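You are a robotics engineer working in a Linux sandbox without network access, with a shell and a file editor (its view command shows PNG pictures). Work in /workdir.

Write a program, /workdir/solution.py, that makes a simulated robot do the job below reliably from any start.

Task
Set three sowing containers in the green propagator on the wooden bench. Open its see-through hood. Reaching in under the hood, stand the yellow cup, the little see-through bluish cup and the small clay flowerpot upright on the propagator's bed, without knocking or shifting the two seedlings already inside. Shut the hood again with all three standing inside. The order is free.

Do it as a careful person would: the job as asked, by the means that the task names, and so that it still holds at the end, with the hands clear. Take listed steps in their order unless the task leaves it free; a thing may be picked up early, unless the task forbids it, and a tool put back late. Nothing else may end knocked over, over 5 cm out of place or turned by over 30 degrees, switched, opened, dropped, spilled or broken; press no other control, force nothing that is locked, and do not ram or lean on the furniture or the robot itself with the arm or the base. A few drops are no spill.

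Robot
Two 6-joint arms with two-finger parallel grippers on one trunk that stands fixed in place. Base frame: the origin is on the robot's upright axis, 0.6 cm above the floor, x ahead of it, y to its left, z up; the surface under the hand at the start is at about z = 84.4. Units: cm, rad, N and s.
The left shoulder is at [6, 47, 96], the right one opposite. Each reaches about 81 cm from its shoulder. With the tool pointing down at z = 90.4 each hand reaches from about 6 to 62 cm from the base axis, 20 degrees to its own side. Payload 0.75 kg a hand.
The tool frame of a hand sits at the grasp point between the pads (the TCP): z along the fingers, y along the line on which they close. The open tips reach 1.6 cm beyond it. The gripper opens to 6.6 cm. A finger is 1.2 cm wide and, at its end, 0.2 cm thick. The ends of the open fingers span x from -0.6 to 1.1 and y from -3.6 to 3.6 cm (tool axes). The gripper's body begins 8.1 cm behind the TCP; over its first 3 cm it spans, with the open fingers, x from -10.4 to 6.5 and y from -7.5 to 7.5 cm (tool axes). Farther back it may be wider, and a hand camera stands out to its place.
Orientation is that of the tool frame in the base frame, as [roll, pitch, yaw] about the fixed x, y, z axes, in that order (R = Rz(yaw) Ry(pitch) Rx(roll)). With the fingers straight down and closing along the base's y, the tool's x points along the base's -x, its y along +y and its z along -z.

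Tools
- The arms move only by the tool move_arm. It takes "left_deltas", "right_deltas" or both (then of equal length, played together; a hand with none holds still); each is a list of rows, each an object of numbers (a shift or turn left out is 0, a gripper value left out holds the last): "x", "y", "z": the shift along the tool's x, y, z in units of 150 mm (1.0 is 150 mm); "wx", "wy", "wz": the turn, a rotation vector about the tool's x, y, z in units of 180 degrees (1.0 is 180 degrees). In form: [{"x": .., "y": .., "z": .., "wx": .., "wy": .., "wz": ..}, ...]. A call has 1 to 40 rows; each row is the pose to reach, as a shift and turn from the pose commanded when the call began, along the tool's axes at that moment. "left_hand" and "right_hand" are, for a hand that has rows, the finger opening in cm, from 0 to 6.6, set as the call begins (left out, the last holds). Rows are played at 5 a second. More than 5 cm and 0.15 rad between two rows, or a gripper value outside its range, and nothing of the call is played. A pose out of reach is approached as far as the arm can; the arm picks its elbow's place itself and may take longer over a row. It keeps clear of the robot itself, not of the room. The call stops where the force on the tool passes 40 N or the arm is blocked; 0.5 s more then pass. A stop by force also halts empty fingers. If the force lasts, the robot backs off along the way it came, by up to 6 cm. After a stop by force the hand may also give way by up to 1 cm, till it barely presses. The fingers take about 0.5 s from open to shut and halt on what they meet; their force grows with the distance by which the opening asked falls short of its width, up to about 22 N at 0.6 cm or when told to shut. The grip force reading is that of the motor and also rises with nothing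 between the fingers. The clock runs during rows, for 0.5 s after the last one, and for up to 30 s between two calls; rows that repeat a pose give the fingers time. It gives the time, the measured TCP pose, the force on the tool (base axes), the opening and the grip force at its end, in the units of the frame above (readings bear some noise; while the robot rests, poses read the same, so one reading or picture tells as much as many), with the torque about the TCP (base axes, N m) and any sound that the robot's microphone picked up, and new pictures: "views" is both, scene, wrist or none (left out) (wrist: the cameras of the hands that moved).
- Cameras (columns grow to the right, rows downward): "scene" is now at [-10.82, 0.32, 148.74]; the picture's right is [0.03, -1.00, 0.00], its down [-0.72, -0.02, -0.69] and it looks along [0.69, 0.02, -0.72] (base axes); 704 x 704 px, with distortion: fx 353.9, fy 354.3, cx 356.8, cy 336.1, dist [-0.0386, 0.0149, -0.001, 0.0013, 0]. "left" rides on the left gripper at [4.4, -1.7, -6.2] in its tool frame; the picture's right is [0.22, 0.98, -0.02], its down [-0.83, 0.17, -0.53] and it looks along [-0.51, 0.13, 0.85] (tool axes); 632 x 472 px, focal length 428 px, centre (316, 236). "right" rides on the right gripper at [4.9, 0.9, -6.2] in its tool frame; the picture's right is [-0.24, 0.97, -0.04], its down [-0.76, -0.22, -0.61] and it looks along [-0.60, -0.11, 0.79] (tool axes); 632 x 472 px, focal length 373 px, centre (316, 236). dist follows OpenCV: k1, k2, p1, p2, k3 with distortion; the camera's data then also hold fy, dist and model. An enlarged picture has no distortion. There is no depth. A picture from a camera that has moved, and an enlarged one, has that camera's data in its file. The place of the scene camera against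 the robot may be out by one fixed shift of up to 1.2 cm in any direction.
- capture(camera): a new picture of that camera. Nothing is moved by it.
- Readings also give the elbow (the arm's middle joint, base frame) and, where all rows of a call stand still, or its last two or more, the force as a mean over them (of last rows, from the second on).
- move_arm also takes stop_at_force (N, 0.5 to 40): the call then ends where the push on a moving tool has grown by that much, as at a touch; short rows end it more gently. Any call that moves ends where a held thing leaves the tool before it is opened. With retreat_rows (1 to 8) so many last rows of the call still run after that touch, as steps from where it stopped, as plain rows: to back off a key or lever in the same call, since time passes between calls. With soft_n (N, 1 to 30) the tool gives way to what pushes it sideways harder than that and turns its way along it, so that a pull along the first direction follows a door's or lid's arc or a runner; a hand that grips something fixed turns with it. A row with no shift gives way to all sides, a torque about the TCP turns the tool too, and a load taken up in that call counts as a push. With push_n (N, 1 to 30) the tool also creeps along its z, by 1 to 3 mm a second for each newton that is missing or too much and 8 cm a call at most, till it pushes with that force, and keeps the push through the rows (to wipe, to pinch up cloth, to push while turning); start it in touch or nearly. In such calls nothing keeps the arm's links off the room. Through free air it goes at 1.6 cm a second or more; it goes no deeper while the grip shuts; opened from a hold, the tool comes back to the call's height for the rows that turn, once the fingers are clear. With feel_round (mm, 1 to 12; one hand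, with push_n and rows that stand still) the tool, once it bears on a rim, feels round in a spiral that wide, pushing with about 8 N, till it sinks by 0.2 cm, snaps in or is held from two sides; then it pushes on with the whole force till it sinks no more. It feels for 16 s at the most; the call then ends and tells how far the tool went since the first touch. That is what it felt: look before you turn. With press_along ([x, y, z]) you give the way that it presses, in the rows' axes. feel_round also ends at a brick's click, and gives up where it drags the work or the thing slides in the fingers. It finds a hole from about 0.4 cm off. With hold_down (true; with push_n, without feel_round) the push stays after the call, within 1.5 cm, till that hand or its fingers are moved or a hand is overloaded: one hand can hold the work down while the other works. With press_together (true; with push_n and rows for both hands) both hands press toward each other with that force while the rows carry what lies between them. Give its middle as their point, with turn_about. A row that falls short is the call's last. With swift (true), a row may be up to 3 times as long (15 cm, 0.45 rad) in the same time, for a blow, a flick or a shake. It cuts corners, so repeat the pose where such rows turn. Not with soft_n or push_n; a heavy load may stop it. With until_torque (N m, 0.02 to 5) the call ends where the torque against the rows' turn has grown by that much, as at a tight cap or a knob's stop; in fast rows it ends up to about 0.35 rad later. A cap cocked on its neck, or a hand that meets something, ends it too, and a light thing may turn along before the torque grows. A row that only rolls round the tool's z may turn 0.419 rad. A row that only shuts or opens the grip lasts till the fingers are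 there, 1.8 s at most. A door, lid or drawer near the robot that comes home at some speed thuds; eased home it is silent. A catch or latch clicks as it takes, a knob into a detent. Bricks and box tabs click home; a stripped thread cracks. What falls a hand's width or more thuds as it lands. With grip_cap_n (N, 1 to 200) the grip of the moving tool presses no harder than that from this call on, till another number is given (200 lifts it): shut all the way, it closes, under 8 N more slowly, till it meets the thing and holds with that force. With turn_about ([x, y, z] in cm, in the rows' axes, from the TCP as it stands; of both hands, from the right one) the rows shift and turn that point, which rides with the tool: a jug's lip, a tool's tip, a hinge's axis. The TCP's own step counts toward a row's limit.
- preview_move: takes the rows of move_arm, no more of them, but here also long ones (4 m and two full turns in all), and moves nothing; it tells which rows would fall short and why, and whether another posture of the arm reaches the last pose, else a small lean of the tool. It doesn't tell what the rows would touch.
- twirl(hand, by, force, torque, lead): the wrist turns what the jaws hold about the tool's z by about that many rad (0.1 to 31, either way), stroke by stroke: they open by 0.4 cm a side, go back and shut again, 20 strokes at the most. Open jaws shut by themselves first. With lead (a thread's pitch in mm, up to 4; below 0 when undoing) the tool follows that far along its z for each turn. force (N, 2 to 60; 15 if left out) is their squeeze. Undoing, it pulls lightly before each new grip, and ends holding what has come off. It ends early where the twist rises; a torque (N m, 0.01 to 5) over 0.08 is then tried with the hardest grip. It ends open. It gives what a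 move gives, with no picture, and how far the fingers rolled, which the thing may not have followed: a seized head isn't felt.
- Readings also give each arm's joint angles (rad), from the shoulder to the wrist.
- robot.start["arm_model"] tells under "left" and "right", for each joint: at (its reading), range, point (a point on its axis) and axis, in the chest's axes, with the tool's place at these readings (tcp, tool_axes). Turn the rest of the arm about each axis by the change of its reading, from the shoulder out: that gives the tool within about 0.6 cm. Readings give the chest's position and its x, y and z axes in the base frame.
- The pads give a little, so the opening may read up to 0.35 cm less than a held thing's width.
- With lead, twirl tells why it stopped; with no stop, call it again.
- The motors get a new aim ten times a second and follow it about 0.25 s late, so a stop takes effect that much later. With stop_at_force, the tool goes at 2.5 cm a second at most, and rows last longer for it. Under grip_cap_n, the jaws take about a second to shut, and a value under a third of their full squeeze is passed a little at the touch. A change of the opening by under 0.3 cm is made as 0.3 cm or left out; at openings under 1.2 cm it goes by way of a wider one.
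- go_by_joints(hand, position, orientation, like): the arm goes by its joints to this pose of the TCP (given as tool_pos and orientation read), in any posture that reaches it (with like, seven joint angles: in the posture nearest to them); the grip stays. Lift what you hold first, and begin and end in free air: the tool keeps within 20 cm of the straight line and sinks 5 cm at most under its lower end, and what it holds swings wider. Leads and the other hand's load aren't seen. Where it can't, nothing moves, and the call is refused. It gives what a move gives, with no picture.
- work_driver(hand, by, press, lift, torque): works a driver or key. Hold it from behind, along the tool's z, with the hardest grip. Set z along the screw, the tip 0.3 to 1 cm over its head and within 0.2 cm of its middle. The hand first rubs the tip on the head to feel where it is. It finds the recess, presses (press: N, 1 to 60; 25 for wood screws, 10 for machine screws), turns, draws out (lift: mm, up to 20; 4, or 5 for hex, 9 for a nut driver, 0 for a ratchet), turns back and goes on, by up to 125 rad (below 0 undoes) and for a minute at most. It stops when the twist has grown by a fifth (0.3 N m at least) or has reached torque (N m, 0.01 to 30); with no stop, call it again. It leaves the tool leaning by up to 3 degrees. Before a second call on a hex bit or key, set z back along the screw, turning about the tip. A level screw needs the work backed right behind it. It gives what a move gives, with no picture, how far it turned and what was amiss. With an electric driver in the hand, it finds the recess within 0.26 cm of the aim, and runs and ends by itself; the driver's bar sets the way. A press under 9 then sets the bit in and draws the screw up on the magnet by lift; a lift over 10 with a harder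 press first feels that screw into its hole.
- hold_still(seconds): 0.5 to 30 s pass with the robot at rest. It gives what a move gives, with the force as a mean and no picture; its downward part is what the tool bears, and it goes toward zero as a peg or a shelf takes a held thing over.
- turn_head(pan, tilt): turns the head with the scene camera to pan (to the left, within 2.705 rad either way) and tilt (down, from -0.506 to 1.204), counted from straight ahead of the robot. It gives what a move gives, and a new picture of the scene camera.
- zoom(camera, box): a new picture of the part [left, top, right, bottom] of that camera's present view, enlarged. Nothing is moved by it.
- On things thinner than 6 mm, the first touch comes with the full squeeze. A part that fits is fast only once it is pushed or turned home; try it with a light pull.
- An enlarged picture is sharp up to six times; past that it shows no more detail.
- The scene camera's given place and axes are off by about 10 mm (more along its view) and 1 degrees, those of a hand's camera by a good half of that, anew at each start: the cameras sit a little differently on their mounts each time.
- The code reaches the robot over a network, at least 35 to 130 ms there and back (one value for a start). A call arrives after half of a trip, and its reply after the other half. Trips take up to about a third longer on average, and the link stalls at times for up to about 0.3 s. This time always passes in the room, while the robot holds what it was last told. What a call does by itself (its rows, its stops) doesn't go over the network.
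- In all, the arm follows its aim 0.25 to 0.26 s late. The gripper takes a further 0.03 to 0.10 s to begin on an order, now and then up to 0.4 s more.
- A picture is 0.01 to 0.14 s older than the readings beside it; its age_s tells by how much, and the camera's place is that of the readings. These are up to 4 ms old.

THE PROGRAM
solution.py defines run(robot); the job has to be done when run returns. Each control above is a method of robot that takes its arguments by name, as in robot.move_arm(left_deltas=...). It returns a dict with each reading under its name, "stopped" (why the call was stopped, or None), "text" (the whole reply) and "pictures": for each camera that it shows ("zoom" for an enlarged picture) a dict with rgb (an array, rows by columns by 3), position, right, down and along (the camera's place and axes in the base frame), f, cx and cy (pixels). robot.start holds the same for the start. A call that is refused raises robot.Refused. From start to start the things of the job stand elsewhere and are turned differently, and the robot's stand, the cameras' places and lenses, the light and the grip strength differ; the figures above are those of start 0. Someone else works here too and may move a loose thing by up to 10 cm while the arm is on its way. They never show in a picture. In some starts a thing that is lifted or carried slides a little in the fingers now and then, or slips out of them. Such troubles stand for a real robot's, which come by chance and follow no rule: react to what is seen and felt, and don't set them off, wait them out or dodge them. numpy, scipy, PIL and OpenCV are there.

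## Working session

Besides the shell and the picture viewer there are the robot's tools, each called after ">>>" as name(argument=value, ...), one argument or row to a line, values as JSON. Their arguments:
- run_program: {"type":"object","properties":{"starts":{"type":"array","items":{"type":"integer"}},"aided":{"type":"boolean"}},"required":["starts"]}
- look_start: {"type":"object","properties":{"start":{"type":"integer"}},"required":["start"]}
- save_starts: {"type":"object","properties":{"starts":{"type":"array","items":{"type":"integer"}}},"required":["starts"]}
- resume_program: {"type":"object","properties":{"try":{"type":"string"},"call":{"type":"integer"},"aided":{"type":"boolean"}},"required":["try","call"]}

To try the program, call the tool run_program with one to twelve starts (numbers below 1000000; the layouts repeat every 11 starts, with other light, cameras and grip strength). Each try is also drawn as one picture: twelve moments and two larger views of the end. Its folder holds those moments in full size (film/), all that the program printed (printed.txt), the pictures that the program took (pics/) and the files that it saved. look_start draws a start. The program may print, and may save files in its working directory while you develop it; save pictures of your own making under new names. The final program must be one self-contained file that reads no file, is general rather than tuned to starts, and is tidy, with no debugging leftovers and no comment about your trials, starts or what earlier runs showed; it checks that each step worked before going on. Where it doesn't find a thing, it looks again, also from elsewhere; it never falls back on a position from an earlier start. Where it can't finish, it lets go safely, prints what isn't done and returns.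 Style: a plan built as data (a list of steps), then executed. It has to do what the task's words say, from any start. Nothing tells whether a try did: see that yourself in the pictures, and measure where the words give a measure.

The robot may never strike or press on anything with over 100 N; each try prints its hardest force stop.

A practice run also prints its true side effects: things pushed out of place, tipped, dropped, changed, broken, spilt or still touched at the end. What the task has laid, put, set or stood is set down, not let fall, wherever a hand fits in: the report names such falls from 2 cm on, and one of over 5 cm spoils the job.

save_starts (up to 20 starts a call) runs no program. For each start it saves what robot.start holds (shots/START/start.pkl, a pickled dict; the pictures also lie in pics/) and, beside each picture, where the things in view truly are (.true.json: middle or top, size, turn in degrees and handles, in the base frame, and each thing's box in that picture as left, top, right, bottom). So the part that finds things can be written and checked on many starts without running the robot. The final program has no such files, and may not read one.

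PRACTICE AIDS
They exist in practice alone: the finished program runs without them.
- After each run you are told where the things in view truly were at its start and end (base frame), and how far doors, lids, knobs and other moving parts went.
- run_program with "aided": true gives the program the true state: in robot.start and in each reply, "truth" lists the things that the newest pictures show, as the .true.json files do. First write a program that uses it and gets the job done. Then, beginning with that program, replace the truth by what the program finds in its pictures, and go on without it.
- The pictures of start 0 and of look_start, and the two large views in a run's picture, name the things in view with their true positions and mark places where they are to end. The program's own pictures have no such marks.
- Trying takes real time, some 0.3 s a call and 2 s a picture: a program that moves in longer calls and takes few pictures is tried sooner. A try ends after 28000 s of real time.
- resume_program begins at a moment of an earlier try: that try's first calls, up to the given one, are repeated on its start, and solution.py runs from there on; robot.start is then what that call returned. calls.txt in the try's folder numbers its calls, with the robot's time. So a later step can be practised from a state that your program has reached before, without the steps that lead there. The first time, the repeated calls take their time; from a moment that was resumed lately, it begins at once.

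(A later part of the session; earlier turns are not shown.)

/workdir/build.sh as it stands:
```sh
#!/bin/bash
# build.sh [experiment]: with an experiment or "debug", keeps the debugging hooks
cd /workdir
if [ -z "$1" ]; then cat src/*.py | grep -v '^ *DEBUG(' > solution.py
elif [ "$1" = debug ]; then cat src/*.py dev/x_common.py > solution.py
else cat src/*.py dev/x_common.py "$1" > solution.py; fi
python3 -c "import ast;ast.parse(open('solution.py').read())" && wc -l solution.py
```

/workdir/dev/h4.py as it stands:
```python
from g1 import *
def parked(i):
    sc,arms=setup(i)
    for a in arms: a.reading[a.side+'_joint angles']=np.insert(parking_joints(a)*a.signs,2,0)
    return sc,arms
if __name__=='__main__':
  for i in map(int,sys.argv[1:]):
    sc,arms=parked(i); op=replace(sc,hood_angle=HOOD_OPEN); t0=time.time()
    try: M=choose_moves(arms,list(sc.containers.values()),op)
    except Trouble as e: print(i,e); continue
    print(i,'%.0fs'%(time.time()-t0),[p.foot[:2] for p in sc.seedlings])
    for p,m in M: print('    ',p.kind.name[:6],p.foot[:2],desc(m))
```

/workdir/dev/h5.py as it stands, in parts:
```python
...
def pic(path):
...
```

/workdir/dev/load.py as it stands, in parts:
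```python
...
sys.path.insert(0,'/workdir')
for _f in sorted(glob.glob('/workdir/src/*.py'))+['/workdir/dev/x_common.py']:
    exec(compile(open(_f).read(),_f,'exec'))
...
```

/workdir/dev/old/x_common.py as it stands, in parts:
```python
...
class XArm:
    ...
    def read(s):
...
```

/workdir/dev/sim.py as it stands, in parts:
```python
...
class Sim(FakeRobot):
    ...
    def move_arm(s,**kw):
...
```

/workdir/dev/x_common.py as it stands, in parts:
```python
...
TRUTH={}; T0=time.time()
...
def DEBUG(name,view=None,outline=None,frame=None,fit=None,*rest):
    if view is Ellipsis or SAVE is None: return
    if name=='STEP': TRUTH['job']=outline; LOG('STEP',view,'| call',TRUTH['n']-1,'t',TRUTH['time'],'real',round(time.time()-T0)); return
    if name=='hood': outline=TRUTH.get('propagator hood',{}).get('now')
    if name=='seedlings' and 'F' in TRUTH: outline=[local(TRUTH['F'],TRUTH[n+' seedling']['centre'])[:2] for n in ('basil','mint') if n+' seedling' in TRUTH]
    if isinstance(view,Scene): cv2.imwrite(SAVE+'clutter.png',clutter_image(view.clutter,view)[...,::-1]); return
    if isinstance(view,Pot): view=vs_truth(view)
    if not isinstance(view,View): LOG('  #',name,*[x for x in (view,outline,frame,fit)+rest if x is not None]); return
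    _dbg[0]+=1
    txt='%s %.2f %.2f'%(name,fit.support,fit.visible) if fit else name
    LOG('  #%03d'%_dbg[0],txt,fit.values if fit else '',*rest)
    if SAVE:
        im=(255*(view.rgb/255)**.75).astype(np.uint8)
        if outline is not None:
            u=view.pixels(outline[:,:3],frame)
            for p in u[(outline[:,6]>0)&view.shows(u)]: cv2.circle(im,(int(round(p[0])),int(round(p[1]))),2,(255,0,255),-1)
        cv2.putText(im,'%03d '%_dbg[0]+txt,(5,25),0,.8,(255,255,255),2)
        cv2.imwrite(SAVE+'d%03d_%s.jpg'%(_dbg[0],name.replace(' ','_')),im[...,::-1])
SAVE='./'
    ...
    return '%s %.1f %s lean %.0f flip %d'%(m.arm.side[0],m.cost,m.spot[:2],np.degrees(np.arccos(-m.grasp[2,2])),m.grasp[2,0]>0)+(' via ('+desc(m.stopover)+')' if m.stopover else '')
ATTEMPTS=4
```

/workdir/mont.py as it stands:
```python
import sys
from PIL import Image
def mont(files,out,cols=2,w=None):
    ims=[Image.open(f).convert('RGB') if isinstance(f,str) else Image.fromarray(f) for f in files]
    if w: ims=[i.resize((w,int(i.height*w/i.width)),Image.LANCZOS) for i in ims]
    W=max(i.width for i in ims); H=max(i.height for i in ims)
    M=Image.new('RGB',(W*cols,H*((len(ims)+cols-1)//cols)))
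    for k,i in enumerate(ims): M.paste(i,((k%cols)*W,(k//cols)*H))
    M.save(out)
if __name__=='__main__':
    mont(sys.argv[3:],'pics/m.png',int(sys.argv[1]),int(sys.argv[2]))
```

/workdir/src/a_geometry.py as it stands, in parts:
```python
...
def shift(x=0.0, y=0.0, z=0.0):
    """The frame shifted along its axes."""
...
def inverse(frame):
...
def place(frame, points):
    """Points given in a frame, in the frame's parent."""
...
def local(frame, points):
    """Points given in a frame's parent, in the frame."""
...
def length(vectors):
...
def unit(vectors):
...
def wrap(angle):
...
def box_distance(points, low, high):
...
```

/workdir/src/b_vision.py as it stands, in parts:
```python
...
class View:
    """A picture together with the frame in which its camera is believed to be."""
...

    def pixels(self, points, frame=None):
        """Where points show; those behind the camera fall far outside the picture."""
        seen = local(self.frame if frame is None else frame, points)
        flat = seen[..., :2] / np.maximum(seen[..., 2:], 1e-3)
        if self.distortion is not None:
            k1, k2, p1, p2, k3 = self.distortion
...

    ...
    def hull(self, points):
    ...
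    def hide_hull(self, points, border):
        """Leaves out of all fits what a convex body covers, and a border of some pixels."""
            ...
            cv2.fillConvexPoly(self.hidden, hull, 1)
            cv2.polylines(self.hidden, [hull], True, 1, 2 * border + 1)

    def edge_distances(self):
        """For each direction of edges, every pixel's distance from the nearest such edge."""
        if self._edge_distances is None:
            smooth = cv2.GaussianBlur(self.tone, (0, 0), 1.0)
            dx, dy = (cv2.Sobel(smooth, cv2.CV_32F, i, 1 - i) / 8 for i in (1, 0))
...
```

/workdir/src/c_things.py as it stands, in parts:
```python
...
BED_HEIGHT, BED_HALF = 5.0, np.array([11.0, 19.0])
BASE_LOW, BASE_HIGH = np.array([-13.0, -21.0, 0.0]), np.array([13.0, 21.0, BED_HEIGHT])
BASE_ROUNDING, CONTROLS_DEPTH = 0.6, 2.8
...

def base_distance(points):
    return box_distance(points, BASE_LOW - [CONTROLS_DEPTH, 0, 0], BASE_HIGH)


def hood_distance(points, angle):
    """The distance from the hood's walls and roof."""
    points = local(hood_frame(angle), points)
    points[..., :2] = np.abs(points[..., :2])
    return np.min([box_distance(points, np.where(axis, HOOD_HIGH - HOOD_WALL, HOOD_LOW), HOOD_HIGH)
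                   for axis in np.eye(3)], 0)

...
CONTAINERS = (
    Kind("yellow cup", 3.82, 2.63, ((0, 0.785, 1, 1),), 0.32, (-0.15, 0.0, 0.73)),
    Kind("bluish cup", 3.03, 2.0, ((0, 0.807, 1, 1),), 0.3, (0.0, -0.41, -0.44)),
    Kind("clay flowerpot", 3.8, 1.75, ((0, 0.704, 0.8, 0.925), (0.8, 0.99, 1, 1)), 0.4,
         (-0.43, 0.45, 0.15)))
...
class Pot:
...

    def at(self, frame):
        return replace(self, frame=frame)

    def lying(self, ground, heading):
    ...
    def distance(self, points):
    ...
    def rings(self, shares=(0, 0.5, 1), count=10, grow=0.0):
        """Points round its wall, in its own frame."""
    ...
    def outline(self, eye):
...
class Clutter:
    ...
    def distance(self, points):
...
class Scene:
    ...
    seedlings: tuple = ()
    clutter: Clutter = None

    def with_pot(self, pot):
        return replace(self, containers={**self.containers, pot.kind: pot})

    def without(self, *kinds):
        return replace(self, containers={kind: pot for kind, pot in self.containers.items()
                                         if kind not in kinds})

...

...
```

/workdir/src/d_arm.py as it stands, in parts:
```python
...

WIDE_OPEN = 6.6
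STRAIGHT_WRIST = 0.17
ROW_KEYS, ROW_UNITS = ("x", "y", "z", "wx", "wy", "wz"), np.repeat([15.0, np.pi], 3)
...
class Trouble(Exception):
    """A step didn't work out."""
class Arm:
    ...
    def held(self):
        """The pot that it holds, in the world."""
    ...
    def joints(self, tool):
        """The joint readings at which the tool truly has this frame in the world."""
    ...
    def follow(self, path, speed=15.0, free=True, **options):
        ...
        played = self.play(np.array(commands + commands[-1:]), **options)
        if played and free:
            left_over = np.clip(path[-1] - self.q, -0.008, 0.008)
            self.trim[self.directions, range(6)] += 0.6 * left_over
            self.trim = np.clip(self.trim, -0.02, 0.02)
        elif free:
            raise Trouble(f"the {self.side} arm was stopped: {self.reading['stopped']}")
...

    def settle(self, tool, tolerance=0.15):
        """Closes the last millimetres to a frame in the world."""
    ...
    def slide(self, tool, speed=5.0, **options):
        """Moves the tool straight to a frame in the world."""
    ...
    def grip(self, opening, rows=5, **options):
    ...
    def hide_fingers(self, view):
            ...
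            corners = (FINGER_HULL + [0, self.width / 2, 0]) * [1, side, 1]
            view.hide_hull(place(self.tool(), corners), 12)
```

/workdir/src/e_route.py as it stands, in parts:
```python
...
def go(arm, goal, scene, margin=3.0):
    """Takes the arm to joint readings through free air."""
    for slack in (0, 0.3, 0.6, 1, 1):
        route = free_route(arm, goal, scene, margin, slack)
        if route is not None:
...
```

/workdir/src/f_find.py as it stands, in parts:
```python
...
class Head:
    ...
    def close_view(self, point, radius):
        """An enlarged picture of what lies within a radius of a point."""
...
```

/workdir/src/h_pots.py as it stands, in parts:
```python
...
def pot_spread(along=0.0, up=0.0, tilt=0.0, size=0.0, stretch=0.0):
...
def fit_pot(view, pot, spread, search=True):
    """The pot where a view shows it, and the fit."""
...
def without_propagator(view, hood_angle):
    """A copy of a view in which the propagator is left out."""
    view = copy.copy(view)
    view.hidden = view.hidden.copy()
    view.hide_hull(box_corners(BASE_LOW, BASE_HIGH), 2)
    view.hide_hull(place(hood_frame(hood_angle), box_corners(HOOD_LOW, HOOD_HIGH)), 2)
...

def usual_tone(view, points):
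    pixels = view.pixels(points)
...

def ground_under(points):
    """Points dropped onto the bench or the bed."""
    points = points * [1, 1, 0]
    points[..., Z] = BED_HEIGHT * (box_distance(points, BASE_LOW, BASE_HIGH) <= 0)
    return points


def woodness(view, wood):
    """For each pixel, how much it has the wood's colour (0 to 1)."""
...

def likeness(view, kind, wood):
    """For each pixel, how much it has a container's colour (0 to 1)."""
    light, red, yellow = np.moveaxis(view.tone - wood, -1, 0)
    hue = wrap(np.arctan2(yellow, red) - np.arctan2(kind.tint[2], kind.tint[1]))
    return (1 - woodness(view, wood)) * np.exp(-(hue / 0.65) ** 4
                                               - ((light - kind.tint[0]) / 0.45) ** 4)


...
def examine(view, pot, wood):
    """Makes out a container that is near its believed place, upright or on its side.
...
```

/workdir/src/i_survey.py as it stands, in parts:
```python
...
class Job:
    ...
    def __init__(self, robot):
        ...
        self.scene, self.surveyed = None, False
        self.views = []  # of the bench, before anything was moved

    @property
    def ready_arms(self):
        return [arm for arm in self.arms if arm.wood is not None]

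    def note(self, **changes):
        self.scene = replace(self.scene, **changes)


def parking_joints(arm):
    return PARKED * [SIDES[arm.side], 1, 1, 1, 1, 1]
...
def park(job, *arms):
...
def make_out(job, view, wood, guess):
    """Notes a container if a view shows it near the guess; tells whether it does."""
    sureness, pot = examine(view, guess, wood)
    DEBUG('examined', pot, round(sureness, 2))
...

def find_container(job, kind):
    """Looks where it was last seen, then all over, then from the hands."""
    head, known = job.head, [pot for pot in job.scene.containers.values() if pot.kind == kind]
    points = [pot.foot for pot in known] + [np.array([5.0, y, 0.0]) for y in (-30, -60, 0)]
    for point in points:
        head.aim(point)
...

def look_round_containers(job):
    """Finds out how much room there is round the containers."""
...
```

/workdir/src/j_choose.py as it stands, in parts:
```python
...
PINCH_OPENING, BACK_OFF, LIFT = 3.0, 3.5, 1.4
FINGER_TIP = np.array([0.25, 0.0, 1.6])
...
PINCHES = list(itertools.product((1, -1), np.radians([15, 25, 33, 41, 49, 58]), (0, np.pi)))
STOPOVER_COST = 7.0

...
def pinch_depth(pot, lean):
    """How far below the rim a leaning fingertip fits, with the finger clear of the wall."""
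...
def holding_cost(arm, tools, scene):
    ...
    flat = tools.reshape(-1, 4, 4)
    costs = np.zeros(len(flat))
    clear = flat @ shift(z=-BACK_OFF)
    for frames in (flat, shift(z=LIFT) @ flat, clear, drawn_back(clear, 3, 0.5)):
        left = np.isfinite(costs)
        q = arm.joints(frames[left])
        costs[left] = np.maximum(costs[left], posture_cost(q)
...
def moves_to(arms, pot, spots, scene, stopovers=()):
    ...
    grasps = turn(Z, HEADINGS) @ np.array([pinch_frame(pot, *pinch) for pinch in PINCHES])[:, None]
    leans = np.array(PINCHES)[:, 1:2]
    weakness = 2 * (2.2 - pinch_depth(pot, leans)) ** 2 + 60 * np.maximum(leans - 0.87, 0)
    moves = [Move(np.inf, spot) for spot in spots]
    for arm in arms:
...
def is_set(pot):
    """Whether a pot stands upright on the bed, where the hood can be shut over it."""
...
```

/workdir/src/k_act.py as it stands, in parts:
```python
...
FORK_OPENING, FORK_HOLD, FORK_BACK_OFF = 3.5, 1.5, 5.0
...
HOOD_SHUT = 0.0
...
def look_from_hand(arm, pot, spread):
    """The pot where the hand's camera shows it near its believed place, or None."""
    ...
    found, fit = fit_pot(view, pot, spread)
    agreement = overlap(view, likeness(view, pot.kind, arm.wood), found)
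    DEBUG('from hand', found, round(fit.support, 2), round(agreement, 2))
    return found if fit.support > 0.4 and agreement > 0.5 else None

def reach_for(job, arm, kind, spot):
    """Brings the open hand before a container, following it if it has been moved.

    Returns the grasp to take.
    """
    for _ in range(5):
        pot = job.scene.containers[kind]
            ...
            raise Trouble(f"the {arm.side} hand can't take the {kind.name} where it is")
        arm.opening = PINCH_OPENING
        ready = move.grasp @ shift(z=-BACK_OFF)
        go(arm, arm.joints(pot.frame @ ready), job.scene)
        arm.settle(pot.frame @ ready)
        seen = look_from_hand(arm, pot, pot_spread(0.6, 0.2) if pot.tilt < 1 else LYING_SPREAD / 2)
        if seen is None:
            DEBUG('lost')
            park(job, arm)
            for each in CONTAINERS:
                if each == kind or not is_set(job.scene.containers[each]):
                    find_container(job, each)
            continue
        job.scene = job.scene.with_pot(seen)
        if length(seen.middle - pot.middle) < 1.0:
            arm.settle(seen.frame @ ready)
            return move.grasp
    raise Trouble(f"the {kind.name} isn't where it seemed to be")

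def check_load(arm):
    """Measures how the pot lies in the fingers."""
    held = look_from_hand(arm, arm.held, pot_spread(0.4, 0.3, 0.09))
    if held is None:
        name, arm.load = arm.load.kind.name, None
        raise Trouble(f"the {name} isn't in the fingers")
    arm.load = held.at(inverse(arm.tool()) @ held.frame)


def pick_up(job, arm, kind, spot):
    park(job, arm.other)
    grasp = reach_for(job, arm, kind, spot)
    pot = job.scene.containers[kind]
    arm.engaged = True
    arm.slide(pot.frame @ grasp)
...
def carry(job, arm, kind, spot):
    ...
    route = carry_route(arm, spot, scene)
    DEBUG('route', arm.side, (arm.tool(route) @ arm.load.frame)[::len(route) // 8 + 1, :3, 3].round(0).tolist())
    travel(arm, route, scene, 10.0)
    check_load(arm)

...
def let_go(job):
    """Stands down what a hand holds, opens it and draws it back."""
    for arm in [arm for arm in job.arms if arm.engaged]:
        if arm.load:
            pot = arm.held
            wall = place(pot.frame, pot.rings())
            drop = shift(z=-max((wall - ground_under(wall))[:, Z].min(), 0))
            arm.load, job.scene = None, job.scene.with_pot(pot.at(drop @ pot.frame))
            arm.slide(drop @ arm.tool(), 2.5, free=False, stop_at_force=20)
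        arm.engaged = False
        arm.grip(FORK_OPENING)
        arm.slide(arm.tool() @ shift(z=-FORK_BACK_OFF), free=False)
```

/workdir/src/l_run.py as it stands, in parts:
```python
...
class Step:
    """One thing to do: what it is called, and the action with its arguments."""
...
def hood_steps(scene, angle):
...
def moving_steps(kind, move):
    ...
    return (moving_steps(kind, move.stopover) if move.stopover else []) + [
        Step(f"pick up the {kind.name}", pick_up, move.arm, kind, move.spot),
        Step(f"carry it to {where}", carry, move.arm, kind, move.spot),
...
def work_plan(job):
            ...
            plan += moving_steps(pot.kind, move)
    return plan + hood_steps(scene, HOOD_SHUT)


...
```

```bash
cd /workdir; cat > solution.py <<'EOF'
import numpy as np
from scipy.spatial.transform import Rotation as R
def run(robot):
    r=robot.hold_still(seconds=0.5)
    M=R.from_euler('xyz',r['left_orientation']).as_matrix()
    def row(v): v=M.T@np.array(v)/15; return dict(x=v[0],y=v[1],z=v[2])
    print(robot.preview_move(left_deltas=[row([0,0,0])])['text'][:700])
    def mv(v):
        r=robot.move_arm(left_deltas=[row(v)]*3)
        print(v,r['left_tool_pos'],r['left_joint angles'],r['left_wrist_force'],r['stopped'],[l for l in r['text'].split('\n') if not l.startswith(('left_','right_','time','chest','head','left joints'))])
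    mv([0,0,0])
    for _ in range(4): mv([0,0,1])
    mv([0,0,2])
    for _ in range(3): mv([0.5,-0.2,0])
    for _ in range(5): mv([-1,0.4,0])
EOF
python3 -c "
import pickle;d=pickle.load(open('/workdir/shots/3/start.pkl','rb'));print(d['arm_model']['left']['range'])"
```

```text
[[-3.05433, 3.05433], [-1.81514, 1.22173], [0.0, 0.0], [0.03491, 3.10669], [-3.05433, 3.05433], [-1.8326, 2.19911], [-3.05433, 3.05433]]
```

>>> resume_program(
  try="016_start3",
  call=147,
)

```text
start 3: the program ran to its end; ended at 445 s after 16 calls; force stops 0; side effects: propagator lid is still touched; picture: runs/018_start3/film.png
truly, at the start (base frame, cm): propagator hood middle [53.7, 53.4, 101.4], turned to 9.4 degrees (shut 0.0, open 48.0); dosing cup middle [48.7, 29.8, 87.3], turned 108.0 degrees; propagator bed top [52.2, 53.6, 89.4], turned -96.0 degrees; yellow drinking cup middle [64.5, 17.4, 89.3], turned -166.0 degrees; small clay flowerpot middle [71.0, 28.8, 87.6], turned 165.0 degrees; basil seedling middle [52.0, 64.5, 92.5], turned 71.0 degrees; mint seedling middle [53.7, 53.2, 92.5], turned -11.0 degrees; bean seed tub middle [36.2, -57.4, 89.4], turned -96.0 degrees; sprayer vent button middle [56.3, -27.4, 106.1], slid to -0.0 (shut 0.0, open 0.5); sprayer plunger middle [61.3, -27.9, 111.5], slid to -0.0 (shut 0.0, open 10.0); propagator switch middle [39.0, 69.1, 86.7], turned to -0.0 degrees (shut 0.0, open 40.0); limewash pot middle [28.2, -75.6, 87.4], turned -96.0 degrees; pressure sprayer middle [60.5, -28.8, 96.1], turned -96.0 degrees; flour scoop middle [55.7, -63.5, 86.4], turned -96.0 degrees
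truly, at the end (base frame, cm): propagator hood middle [63.0, 52.4, 106.1], turned to 48.0 degrees (shut 0.0, open 48.0); yellow drinking cup middle [45.9, 40.0, 94.3], turned -167.0 degrees; small clay flowerpot middle [71.0, 28.8, 87.6], turned 165.0 degrees; basil seedling middle [52.0, 64.5, 92.5], turned 71.0 degrees; mint seedling middle [53.7, 53.2, 92.5], turned -11.0 degrees; polisher brush wheel middle [86.6, 36.3, 97.9], turned to 0.0 degrees (shut 0.0, open 360.0); label drawer middle [45.0, 25.0, 70.8], slid to 0.0 (shut 0.0, open 28.8)
truly, parts that move: propagator hood turns from 0 (shut) to 48 (open) degrees: 9.4 at the start, 9.4 to 48 on the way, 48 at the end; sprayer vent button slides from 0 (shut) to 5 (open) mm: -0 at the start, -0 to -0 on the way, -0 at the end; sprayer plunger slides from 0 (shut) to 100 (open) mm: -0 at the start, -0 to -0 on the way, -0 at the end; propagator switch turns from 0 (shut) to 40 (open) degrees: -0 at the start, -0 to -0 on the way, -0 at the end; polisher brush wheel turns from 0 (shut) to 360 (open) degrees: 0 at the start, 0 to 0 on the way, 0 at the end; label drawer slides from 0 (shut) to 288 (open) mm: 0 at the start, 0 to 0 on the way, 0 at the end
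every row is in reach
[0, 0, 0] [72.19, 24.99, 92.41] [0.494, 1.068, 0.0, 0.504, -0.756, 1.072, 1.115] [18.8, -9.9, -2.0] None []
[0, 0, 1] [72.15, 24.95, 93.11] [0.494, 1.068, 0.0, 0.48, -0.744, 1.091, 1.093] [-4.8, 3.0, -6.7] None []
[0, 0, 1] [72.13, 24.96, 94.29] [0.494, 1.068, 0.0, 0.442, -0.731, 1.117, 1.065] [-3.0, 2.9, -6.5] None []
[0, 0, 1] [72.13, 24.94, 96.27] [0.494, 1.068, 0.0, 0.379, -0.717, 1.152, 1.03] [-10.9, 6.3, -4.5] None []
[0, 0, 1] [72.09, 24.97, 98.77] [0.494, 1.072, 0.0, 0.297, -0.702, 1.196, 0.99] [-13.8, 8.8, -0.4] None []
[0, 0, 2] [72.05, 25.02, 98.98] [0.494, 1.079, 0.0, 0.272, -0.698, 1.21, 0.977] [-10.5, 6.6, 1.1] None ['left hand out of reach, approached as far as the arm can: row 1 (row 1: the arm is stretched; short by 1.8 cm and 0.0 rad)']
[0.5, -0.2, 0] [72.07, 24.98, 99.05] [0.494, 1.082, 0.0, 0.265, -0.696, 1.211, 0.974] [-9.7, 6.2, 1.0] None ['left hand out of reach, approached as far as the arm can: row 1 (row 1: the arm is stretched; short by 0.5 cm and 0.0 rad)']
[0.5, -0.2, 0] [72.09, 24.97, 99.02] [0.494, 1.089, 0.0, 0.253, -0.695, 1.215, 0.972] [-8.7, 6.5, 1.8] None ['left hand out of reach, approached as far as the arm can: row 1 (row 1: the arm is stretched; short by 0.5 cm and 0.0 rad)']
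[0.5, -0.2, 0] [72.1, 24.95, 98.94] [0.494, 1.096, 0.0, 0.243, -0.695, 1.218, 0.969] [-6.8, 4.6, 1.5] None ['left hand out of reach, approached as far as the arm can: row 1 (row 1: the arm is stretched; short by 0.5 cm and 0.0 rad)']
[-1, 0.4, 0] [71.12, 25.41, 96.17] [0.496, 0.97, 0.0, 0.567, -0.737, 1.103, 1.084] [32.0, -16.9, 1.1] None []
[-1, 0.4, 0] [70.16, 25.82, 96.29] [0.497, 0.89, 0.0, 0.717, -0.764, 1.052, 1.141] [29.8, -16.1, 1.4] None []
[-1, 0.4, 0] [69.21, 26.21, 96.38] [0.499, 0.829, 0.0, 0.831, -0.789, 1.016, 1.187] [27.0, -14.3, 0.6] None []
[-1, 0.4, 0] [68.16, 26.61, 96.43] [0.503, 0.771, 0.0, 0.937, -0.813, 0.983, 1.232] [25.7, -13.7, 0.2] None []
[-1, 0.4, 0] [67.17, 26.96, 96.55] [0.504, 0.719, 0.0, 1.028, -0.833, 0.955, 1.267] [22.9, -13.9, -0.7] None []
```

```bash
cd /workdir; ./build.sh; grep -e 'from hand' -e TROUBLE -e '!!' -e '  #0[0-9][0-9] [ybc]' -e ' move ' runs/016_start2/debug.txt | cut -c1-150 | tail -52
```

```text
2044 solution.py
  #034 yellow cup 0.80 1.00 [ 0.37 -0.11  0.   -0.   -0.    0.01 -0.  ]
  #035 bluish cup 0.78 1.00 [-0.12 -0.02 -0.    0.   -0.    0.   -0.  ]
  #036 clay flowerpot 0.76 1.00 [ 0.18  0.44 -0.   -0.   -0.    0.   -0.  ]
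  # move r 0.9 [-14. -29.] lean 33 flip 1
  #037 clay flowerpot 0.87 0.38 [-0.19  0.68 -0.09  0.    0.   -0.   -0.  ]
  # from hand clay f mid [  0.77 -34.07   3.11] tilt 0 | true-est [ 0.12 -0.05  0.29] tilt 0 dr 0.00 0.87 0.55
  !! call 138 move_arm small clay flowerpot moved [  0.9  -34.11   3.4 ] -> [  0.79 -33.82   3.5 ] 2 tools [-44.26  73.49  22.9 ] [ -2.72 -33.32   5.5
  #038 clay flowerpot 0.83 0.18 [-0.18  0.24  0.09  0.02 -0.01  0.    0.  ]
  # from hand clay f mid [  0.34 -33.94   4.33] tilt 1 | true-est [ 0.16 -0.09  0.27] tilt 2 dr 0.00 0.83 0.34
  # TROUBLE Couldn't pick up the clay flowerpot: the clay flowerpot isn't in the fingers.
  !! call 141 move_arm small clay flowerpot moved [  0.49 -34.02   4.6 ] -> [  0.8  -34.32   3.4 ] 0 tools [-44.26  73.49  22.9 ] [ -2.87 -33.45   6.6
  #040 yellow cup 0.80 1.00 [-0.01 -0.02  0.   -0.   -0.   -0.   -0.  ]
  #041 bluish cup 0.79 1.00 [ 0.    0.02 -0.    0.   -0.   -0.   -0.  ]
  #042 clay flowerpot 0.76 1.00 [ 0.23 -0.8   0.   -0.   -0.    0.   -0.  ]
  # move r 0.9 [-14. -29.] lean 33 flip 1
  !! call 153 move_arm small clay flowerpot moved [  0.8  -34.32   3.4 ] -> [ -3.89 -40.8    3.4 ] 0 tools [-44.26  73.49  22.9 ] [ -0.78 -61.92  59.7
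  #043 clay flowerpot 0.12 0.53 [-1.29  0.5   0.04  0.    0.    0.    0.  ]
  # from hand clay f mid [ -0.29 -34.37   3.15] tilt 0 | true-est [-3.6  -6.43  0.25] tilt 0 dr -0.00 0.12 0.07
  #044 clay flowerpot 0.11 1.00 [ 1.48 -2.56  0.   -0.    0.    0.    0.  ]
  #045 clay flowerpot 0.22 1.00 [ 0.01  3.8   5.16 -0.07 -0.    0.03  0.  ]
  #046 clay flowerpot 0.19 1.00 [ 0.01  1.03  5.84  0.13 -0.01  0.04  0.  ]
  #047 clay flowerpot 0.10 1.00 [ 0.01 -2.7  -1.69  0.22  0.01 -0.    0.  ]
  #048 clay flowerpot 0.09 1.00 [-0.    0.42  1.21 -0.09  0.   -0.   -0.  ]
  #049 clay flowerpot 0.73 1.00 [ 0.04  0.75 -0.   -0.   -0.    0.02 -0.  ]
  # move r 0.9 [-14. -29.] lean 25 flip 1
  #050 clay flowerpot 0.70 0.86 [ 0.07  0.59 -0.23  0.   -0.   -0.   -0.  ]
  # from hand clay f mid [ -3.89 -40.66   3.17] tilt 0 | true-est [ 0.   -0.14  0.23] tilt 0 dr 0.02 0.7 0.6
  !! call 168 move_arm small clay flowerpot moved [ -3.89 -40.8    3.4 ] -> [ -3.78 -41.2    3.4 ] 0 tools [-44.26  73.49  22.9 ] [ -5.   -44.02   5.7
  #051 clay flowerpot 0.69 0.44 [ 0.02 -0.33 -0.2  -0.07 -0.03 -0.   -0.  ]
  # from hand clay f mid [ -3.88 -41.26   4.1 ] tilt 5 | true-est [ 0.1  -0.03  0.2 ] tilt 5 dr 0.02 0.69 0.58
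  #052 clay flowerpot 0.59 0.47 [ 0.1   0.1  -0.15 -0.05  0.02 -0.   -0.  ]
  # from hand clay f mid [-13.77 -29.13   4.54] tilt 4 | true-est [ 0.08 -0.04  0.16] tilt 3 dr 0.02 0.59 0.48
  # TROUBLE Couldn't carry it to a handier place on the bench: the clay flowerpot isn't in the fingers.
  !! call 173 move_arm small clay flowerpot moved [-13.69 -29.17   4.7 ] -> [-13.29 -29.56   3.4 ] 0 tools [-44.26  73.49  22.9 ] [-13.   -32.26   7.2
  #054 yellow cup 0.80 1.00 [ 0.02 -0.01  0.   -0.   -0.   -0.   -0.  ]
  #055 bluish cup 0.78 1.00 [-0.01 -0.01 -0.    0.   -0.    0.   -0.  ]
  #056 clay flowerpot 0.06 1.00 [-2.06  2.37 -0.    0.    0.    0.02 -0.  ]
  #057 clay flowerpot 0.09 1.00 [ 0.    1.6  -3.32  0.1  -0.    0.06  0.  ]
  #058 clay flowerpot 0.08 1.00 [ 0.01  1.2  -2.36  0.12 -0.    0.    0.  ]
  #059 clay flowerpot 0.08 1.00 [ 0.01  3.52 -1.77  0.24 -0.   -0.01 -0.  ]
  #060 clay flowerpot 0.09 1.00 [ 0.    2.86  0.86 -0.05  0.    0.06  0.  ]
  #061 clay flowerpot 0.71 1.00 [-1.68  0.85 -0.   -0.   -0.    0.02 -0.  ]
  # move l 3.4 [-5.  13.2] lean 41 flip 1
  #062 clay flowerpot 0.60 0.83 [ 0.61  0.67  0.02  0.   -0.    0.    0.  ]
  # from hand clay f mid [-13.07 -29.48   3.41] tilt 0 | true-est [-0.22 -0.08 -0.01] tilt 0 dr 0.02 0.6 0.75
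  !! call 195 move_arm small clay flowerpot moved [-13.29 -29.56   3.4 ] -> [-13.19 -29.26   3.5 ] 2 tools [-11.49 -26.29   6.13] [-40.77 -98.49  22.1
  #063 clay flowerpot 0.88 0.28 [ 0.15  0.31 -0.1  -0.03 -0.01  0.   -0.  ]
  # from hand clay f mid [-12.74 -29.21   4.42] tilt 1 | true-est [-0.36  0.05 -0.12] tilt 1 dr 0.02 0.88 0.87
  #064 clay flowerpot 0.87 0.27 [-0.04  0.07  0.07  0.01 -0.02  0.    0.  ]
  # from hand clay f mid [-5.19 13.18  9.85] tilt 1 | true-est [ 0.06 -0.09 -0.15] tilt 1 dr 0.02 0.87 0.89
  #065 clay flowerpot 0.65 0.84 [-0.02  0.02  0.18 -0.   -0.    0.    0.  ]
  # from hand clay f mid [-5.03 13.19  8.58] tilt 0 | true-est [ 0.1  -0.1  -0.18] tilt 0 dr 0.02 0.65 0.8
```

```bash
cd /workdir; python3 mont.py 3 500 runs/016_start2/d037* runs/016_start2/d038* runs/016_start2/d052* runs/016_start2/d050* runs/016_start2/d062* runs/016_start2/d063*; cat > dev/k1.py <<'EOF'
from h5 import *
import glob
for f in sorted(glob.glob('runs/016_start2/pics/*_right.png')+glob.glob('runs/016_start2/pics/*_left.png')):
    p=pic(f[:-4]); v=View(p,np.eye(4)); t=v.tone.reshape(-1,3); m=(t[:,1]>.55)
    w=(t[:,1]>.15)&(t[:,1]<.5)&(t[:,0]>3.6)
    if m.mean()>.05: print(f[-13:],m.mean().round(2),np.percentile(t[m],[10,50,90],axis=0).T.round(2).tolist(),'wood',np.median(t[w],0))
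EOF
python3 dev/k1.py
```

```text
142_right.png 0.22 [[2.74, 3.2, 3.55], [0.83, 0.93, 1.05], [0.54, 0.69, 0.77]] wood [3.84 0.29 0.45]
147_right.png 0.27 [[2.71, 3.0, 3.37], [0.78, 0.9, 1.04], [0.48, 0.63, 0.74]] wood [3.82 0.3  0.45]
163_right.png 0.22 [[2.73, 3.19, 3.55], [0.83, 0.93, 1.06], [0.54, 0.68, 0.77]] wood [3.84 0.29 0.45]
169_right.png 0.29 [[2.69, 2.96, 3.33], [0.75, 0.88, 1.02], [0.46, 0.61, 0.72]] wood [3.77 0.3  0.45]
185_right.png 0.13 [[2.67, 3.07, 3.55], [0.82, 0.9, 1.12], [0.48, 0.62, 0.74]] wood [3.82 0.3  0.46]
193_right.png 0.16 [[2.73, 3.27, 3.66], [0.83, 0.92, 1.05], [0.55, 0.7, 0.78]] wood [3.81 0.3  0.45]
201_right.png 0.22 [[2.69, 3.19, 3.63], [0.75, 0.89, 1.01], [0.47, 0.67, 0.77]] wood [3.78 0.3  0.45]
204_right.png 0.22 [[2.7, 3.15, 3.56], [0.76, 0.91, 1.16], [0.48, 0.68, 0.78]] wood [3.81 0.3  0.46]
/223_left.png 0.15 [[2.79, 3.31, 3.64], [0.71, 0.78, 0.91], [0.58, 0.69, 0.75]] wood [3.84 0.19 0.32]
/230_left.png 0.16 [[2.86, 3.27, 3.66], [0.65, 0.78, 0.93], [0.54, 0.69, 0.78]] wood [3.89 0.19 0.32]
/232_left.png 0.15 [[3.0, 3.38, 3.69], [0.67, 0.76, 0.82], [0.55, 0.68, 0.73]] wood [3.95 0.16 0.27]
/240_left.png 0.13 [[3.04, 3.32, 3.66], [0.69, 0.78, 0.86], [0.56, 0.69, 0.75]] wood [3.9  0.17 0.28]
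```

View /workdir/pics/m.png

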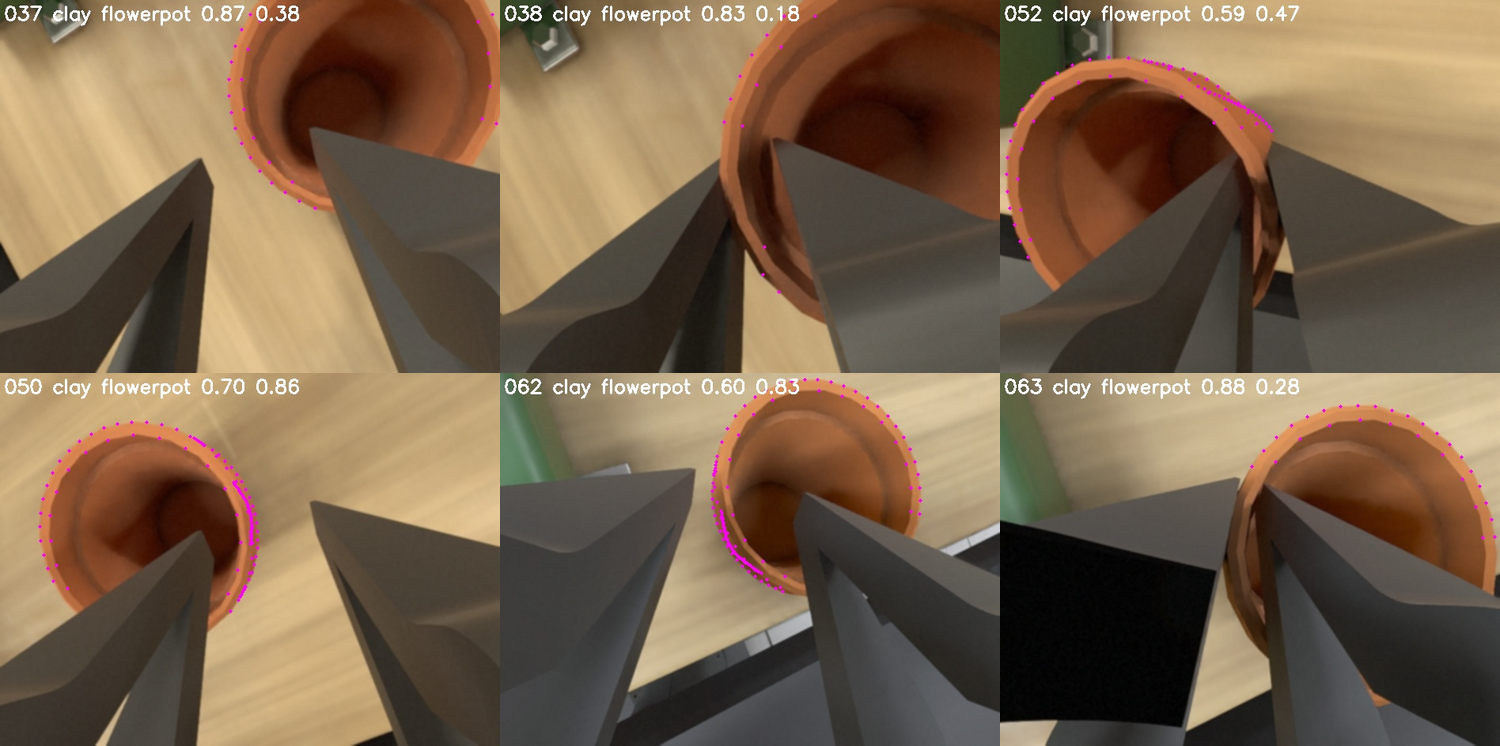

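```bash
cd /workdir; cat > /tmp/ed.py <<'EOF'
import sys
def sub(path,*pairs):
    path='/workdir/'+path; s=open(path).read()
    for a,b in zip(pairs[::2],pairs[1::2]):
        assert s.count(a)==1,(path,s.count(a),a)
        s=s.replace(a,b)
    open(path,'w').write(s)
EOF
cp /tmp/ed.py dev/ed.py; cp -r src /tmp/src_016
python3 - <<'EOF'
import sys; sys.path.insert(0,'/workdir/dev')
from ed import sub
sub('src/b_vision.py','''            cv2.polylines(self.hidden, [hull], True, 1, 2 * border + 1)
''','''            cv2.polylines(self.hidden, [hull], True, 1, 2 * border + 1)

    def uncover_hull(self, points):
        if len(points) > 2 and local(self.frame, points)[:, Z].min() > 0.2:
            cv2.fillConvexPoly(self.hidden, self.hull(points), 0)
''')
sub('src/c_things.py','''def base_distance(points):
    return box_distance(points, BASE_LOW - [CONTROLS_DEPTH, 0, 0], BASE_HIGH)
''','''def base_distance(points):
    return box_distance(points, BASE_LOW - [CONTROLS_DEPTH, 0, 0], BASE_HIGH)


def ground_under(points):
    """Points dropped onto the bench or the bed."""
    points = points * [1, 1, 0]
    points[..., Z] = BED_HEIGHT * (box_distance(points, BASE_LOW, BASE_HIGH) <= 0)
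    return points
''','''    def at(self, frame):
        return replace(self, frame=frame)
''','''    @property
    def drop(self):
        """The shift that brings it down onto the bench or the bed."""
        wall = place(self.frame, self.rings(count=24))
        return shift(z=ground_under(self.middle)[Z] - wall[:, Z].min())

    def at(self, frame):
        return replace(self, frame=frame)
''','''    clutter: Clutter = None

    def with_pot(self, pot):
        return replace(self, containers={**self.containers, pot.kind: pot})
''','''    clutter: Clutter = None
    awkward: tuple = ()  # tool frames at which something didn't work

    def with_pot(self, pot):
        """The scene with a container resting where it was last seen."""
        return replace(self, containers={**self.containers, pot.kind: pot.at(pot.drop @ pot.frame)})
''')
sub('src/h_pots.py','''def ground_under(points):
    """Points dropped onto the bench or the bed."""
    points = points * [1, 1, 0]
    points[..., Z] = BED_HEIGHT * (box_distance(points, BASE_LOW, BASE_HIGH) <= 0)
    return points


''','','''def likeness(view, kind, wood):
    """For each pixel, how much it has a container's colour (0 to 1)."""
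    light, red, yellow = np.moveaxis(view.tone - wood, -1, 0)
    hue = wrap(np.arctan2(yellow, red) - np.arctan2(kind.tint[2], kind.tint[1]))
    return (1 - woodness(view, wood)) * np.exp(-(hue / 0.65) ** 4
                                               - ((light - kind.tint[0]) / 0.45) ** 4)
''','''def likeness(view, kind, wood, shade=0.0):
    """For each pixel, how much it has a container's colour (0 to 1), allowing for shade."""
    light, red, yellow = np.moveaxis(view.tone - wood, -1, 0)
    hue = wrap(np.arctan2(yellow, red) - np.arctan2(kind.tint[2], kind.tint[1]))
    light = light - np.clip(light, kind.tint[0] - shade, kind.tint[0])
    return (1 - woodness(view, wood)) * np.exp(-(hue / 0.65) ** 4 - (light / 0.45) ** 4)
''','''def usual_tone(view, points):''','''def without_nearer_pots(view, pot, scene):
    """A copy of a view in which the pots that stand before this one are left out."""
    view = view.copy()
    for other in (*scene.seedlings, *scene.without(pot.kind).containers.values()):
        if dot(pot.foot - other.foot, unit((pot.foot - view.eye) * [1, 1, 0])) > 2:
            view.hide_hull(place(other.frame, other.rings(count=16, grow=0.4)), 2)
    return view


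def usual_tone(view, points):''','''    view = copy.copy(view)
    view.hidden = view.hidden.copy()
    view.hide_hull(box''','''    view = view.copy()
    view.hide_hull(box''')
sub('src/b_vision.py','''    def pixels(self, points, frame=None):''','''    def copy(self):
        view = copy.copy(self)
        view.hidden = self.hidden.copy()
        return view

    def pixels(self, points, frame=None):''')
sub('src/d_arm.py','''            left_over = np.clip(path[-1] - self.q, -0.008, 0.008)
            self.trim[self.directions, range(6)] += 0.6 * left_over
            self.trim = np.clip(self.trim, -0.02, 0.02)
''','''            left_over = np.clip(path[-1] - self.q, -0.02, 0.02)
            self.trim[self.directions, range(6)] += 0.8 * left_over
            self.trim = np.clip(self.trim, -0.035, 0.035)
''','''        if played and free:
''','''        DEBUG('follow', self, path, leads[-1], free)
        if played and free:
''','''        for _ in range(4):
            if length((tool - self.tool())[:3, 3]) < tolerance:
                break
            self.slide(tool)
''','''        for attempt in range(6):
            if length((tool - self.tool())[:3, 3]) < tolerance + 0.03 * attempt:
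                return
            self.slide(tool)
        DEBUG('unsettled', (tool - self.tool())[:3, 3], self.q, self.reading[self.side + '_wrist_force'])
        if length((tool - self.tool())[:3, 3]) > 0.9:
            raise Trouble(f"the {self.side} hand doesn't get where it should")
''','''            view.hide_hull(place(self.tool(), corners), 12)
''','''            view.hide_hull(place(self.tool(), corners), 12)
        if self.load:
            wall = place(self.load.frame, self.load.rings((0.6, 1), 24))
            view.uncover_hull(place(self.tool(), wall[wall[:, X] > 1.8]))
''','WIDE_OPEN = 6.6\n','WIDE_OPEN, EMPTY_WIDTH = 6.6, 0.12\n')
sub('src/i_survey.py','''    sureness, pot = examine(view, guess, wood)''','''    sureness, pot = examine(without_nearer_pots(view, guess, job.scene), guess, wood)''',
'''def look_round_containers(job):''','''def seems_gone(job, pot):
    """Whether the head has a clear view of a container's place, and doesn't see it there."""
    view = without_nearer_pots(job.head.close_view(pot.middle, 11), pot, job.scene)
    found, fit = fit_pot(view, pot, pot_spread(0.5))
    DEBUG('still there', found, round(fit.support, 2), round(fit.visible, 2), length(found.foot - pot.foot).round(2))
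    return fit.visible > 0.45 and (fit.support < 0.42 or length(found.foot - pot.foot) > 1.8)


def check_containers(job, kinds=CONTAINERS):
    """Makes sure that these containers are still where they were last seen."""
    pots = [job.scene.containers[kind] for kind in kinds]
    job.head.aim(np.mean([pot.foot for pot in pots], 0))
    for pot in pots:
        if seems_gone(job, pot):
            park(job, *job.arms)
            find_container(job, pot.kind)
            found = job.scene.containers[pot.kind]
            if length(found.foot - pot.foot) > 1.8 or is_set(found) != is_set(pot):
                raise Trouble(f"the {pot.kind.name} has moved")


def look_round_containers(job):''')
sub('src/j_choose.py','''    costs = np.zeros(len(flat))
    clear = flat''','''    costs = np.zeros(len(flat))
    for tool in scene.awkward:
        costs += AWKWARD_COST * ((length(flat[:, :3, 3] - tool[:3, 3]) < 3)
                                 & ((flat * tool)[:, :3, :3].sum((1, 2)) > 2.8))
    clear = flat''','STOPOVER_COST = 7.0','STOPOVER_COST, AWKWARD_COST, LOW_CAMERA_COST = 7.0, 8.0, 1.0',
'''    leans = np.array(PINCHES)[:, 1:2]
    weakness = 2 * (2.2 - pinch_depth(pot, leans)) ** 2 + 60 * np.maximum(leans - 0.87, 0)
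''','''    _, leans, rolls = np.array(PINCHES).T[..., None]
    weakness = (2 * (2.2 - pinch_depth(pot, leans)) ** 2 + 60 * np.maximum(leans - 0.87, 0)
                + LOW_CAMERA_COST * (rolls == 0))
''')
sub('src/k_act.py','''likeness(view, pot.kind, arm.wood), found)''','''likeness(view, pot.kind, arm.wood, shade=0.7), found)''',
'agreement > 0.5 else','agreement > 0.45 else',
'''    Returns the grasp to take.
    """
    for _ in range(5):''','''    Returns the pot as the hand sees it, and the grasp to take.
    """
    for _ in range(5):''',
'''        arm.opening = PINCH_OPENING
        ready = move.grasp @ shift(z=-BACK_OFF)
        go(arm, arm.joints(pot.frame @ ready), job.scene)
        arm.settle(pot.frame @ ready)
''','''        arm.opening = PINCH_OPENING
        ready = move.grasp @ shift(z=-BACK_OFF)
        job.trying = (pot.frame @ move.grasp,)
        go(arm, arm.joints(pot.frame @ ready), job.scene)
        check_containers(job, [other for other in CONTAINERS if other != kind])
        go(arm, arm.joints(pot.frame @ ready), job.scene)
        arm.settle(pot.frame @ ready)
''','''            for each in CONTAINERS:
                if each == kind or not is_set(job.scene.containers[each]):
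                    find_container(job, each)
            continue
''','''            find_container(job, kind)
            if length(job.scene.containers[kind].middle - pot.middle) > 1.0:
                job.trying = ()
            break
''','''            return move.grasp
''','''            return seen, move.grasp
''','''    held = look_from_hand(arm, arm.held, pot_spread(0.4, 0.3, 0.09))
    if held is None:
        name, arm.load = arm.load.kind.name, None
        raise Trouble(f"the {name} isn't in the fingers")
    arm.load = held.at(inverse(arm.tool()) @ held.frame)
''','''    held = (look_from_hand(arm, arm.held, pot_spread(0.4, 0.3, 0.09))
            or look_from_hand(arm, arm.held, pot_spread(0.8, 0.7, 0.2)))
    if held:
        arm.load = held.at(inverse(arm.tool()) @ held.frame)
    pinched = held and arm.load.distance(FINGER_TIP) < 0.1
    if arm.width < EMPTY_WIDTH and not pinched:
        raise Trouble(f"the {arm.load.kind.name} isn't in the fingers")
''','''    grasp = reach_for(job, arm, kind, spot)
    pot = job.scene.containers[kind]
''','''    pot, grasp = reach_for(job, arm, kind, spot)
''','''    DEBUG('route', arm.side, (arm.tool(route) @ arm.load.frame)[::len(route) // 8 + 1, :3, 3].round(0).tolist())
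''','''    DEBUG('route', arm.side, (arm.tool(route) @ arm.load.frame)[::len(route) // 8 + 1, :3, 3].round(0).tolist())
    job.trying = ()
''','''    for arm in [arm for arm in job.arms if arm.engaged]:
        if arm.load:
            pot = arm.held
            wall = place(pot.frame, pot.rings())
            drop = shift(z=-max((wall - ground_under(wall))[:, Z].min(), 0))
            arm.load, job.scene = None, job.scene.with_pot(pot.at(drop @ pot.frame))
            arm.slide(drop @ arm.tool(), 2.5, free=False, stop_at_force=20)
        arm.engaged = False
        arm.grip(FORK_OPENING)
        arm.slide(arm.tool() @ shift(z=-FORK_BACK_OFF), free=False)
''','''    if job.trying:
        job.note(awkward=job.scene.awkward + job.trying)
        job.trying = ()
    for arm in [arm for arm in job.arms if arm.engaged]:
        pot, is_empty = arm.load and arm.held, arm.width < EMPTY_WIDTH
        arm.load, arm.engaged = None, False
        if pot:
            job.scene = job.scene.with_pot(pot)
        if not is_empty:
            if pot and pot.drop[Z, 3] < 0:
                arm.slide(pot.drop @ arm.tool(), 2.5, free=False)
            arm.grip(PINCH_OPENING)
        arm.slide(arm.tool() @ shift(z=-BACK_OFF), free=False)
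''')
sub('src/i_survey.py','''        self.views = []  # of the bench, before anything was moved
''','''        self.views = []   # of the bench, before anything was moved
        self.trying = ()  # the grasp to shun if the step at hand fails
''')
sub('src/e_route.py','''    for slack in (0, 0.3, 0.6, 1, 1):
''','''    if np.abs(goal - arm.q).max() < 0.04:
        return None
    for slack in (0, 0.3, 0.6, 1, 1):
''')
sub('src/l_run.py','''        Step(f"pick up the {kind.name}"''','''        Step("check where the containers are", check_containers),
        Step(f"pick up the {kind.name}"''','''    return plan + hood_steps(scene, HOOD_SHUT)
''','''        plan += [Step("check that all three stand on the bed", check_containers)]
    return plan + hood_steps(scene, HOOD_SHUT)
''')
sub('dev/x_common.py','''    if name=='STEP': TRUTH''','''    if name=='follow':
        a=view
        with open(SAVE+'follow.txt','a') as f: print(TRUTH['n']-1,SIDES[a.side],int(fit),len(outline),*np.round(np.r_[outline[0],outline[-1],a.q,frame,a.directions,a.trim[a.directions,range(6)],(a.tool(outline[-1])-a.tool())[:3,3],a.reading[a.side+'_wrist_force']],4),file=f)
        return
    if name=='STEP': TRUTH''','ATTEMPTS=4','ATTEMPTS=6')
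EOF
./build.sh debug
```

```text
2215 solution.py
```

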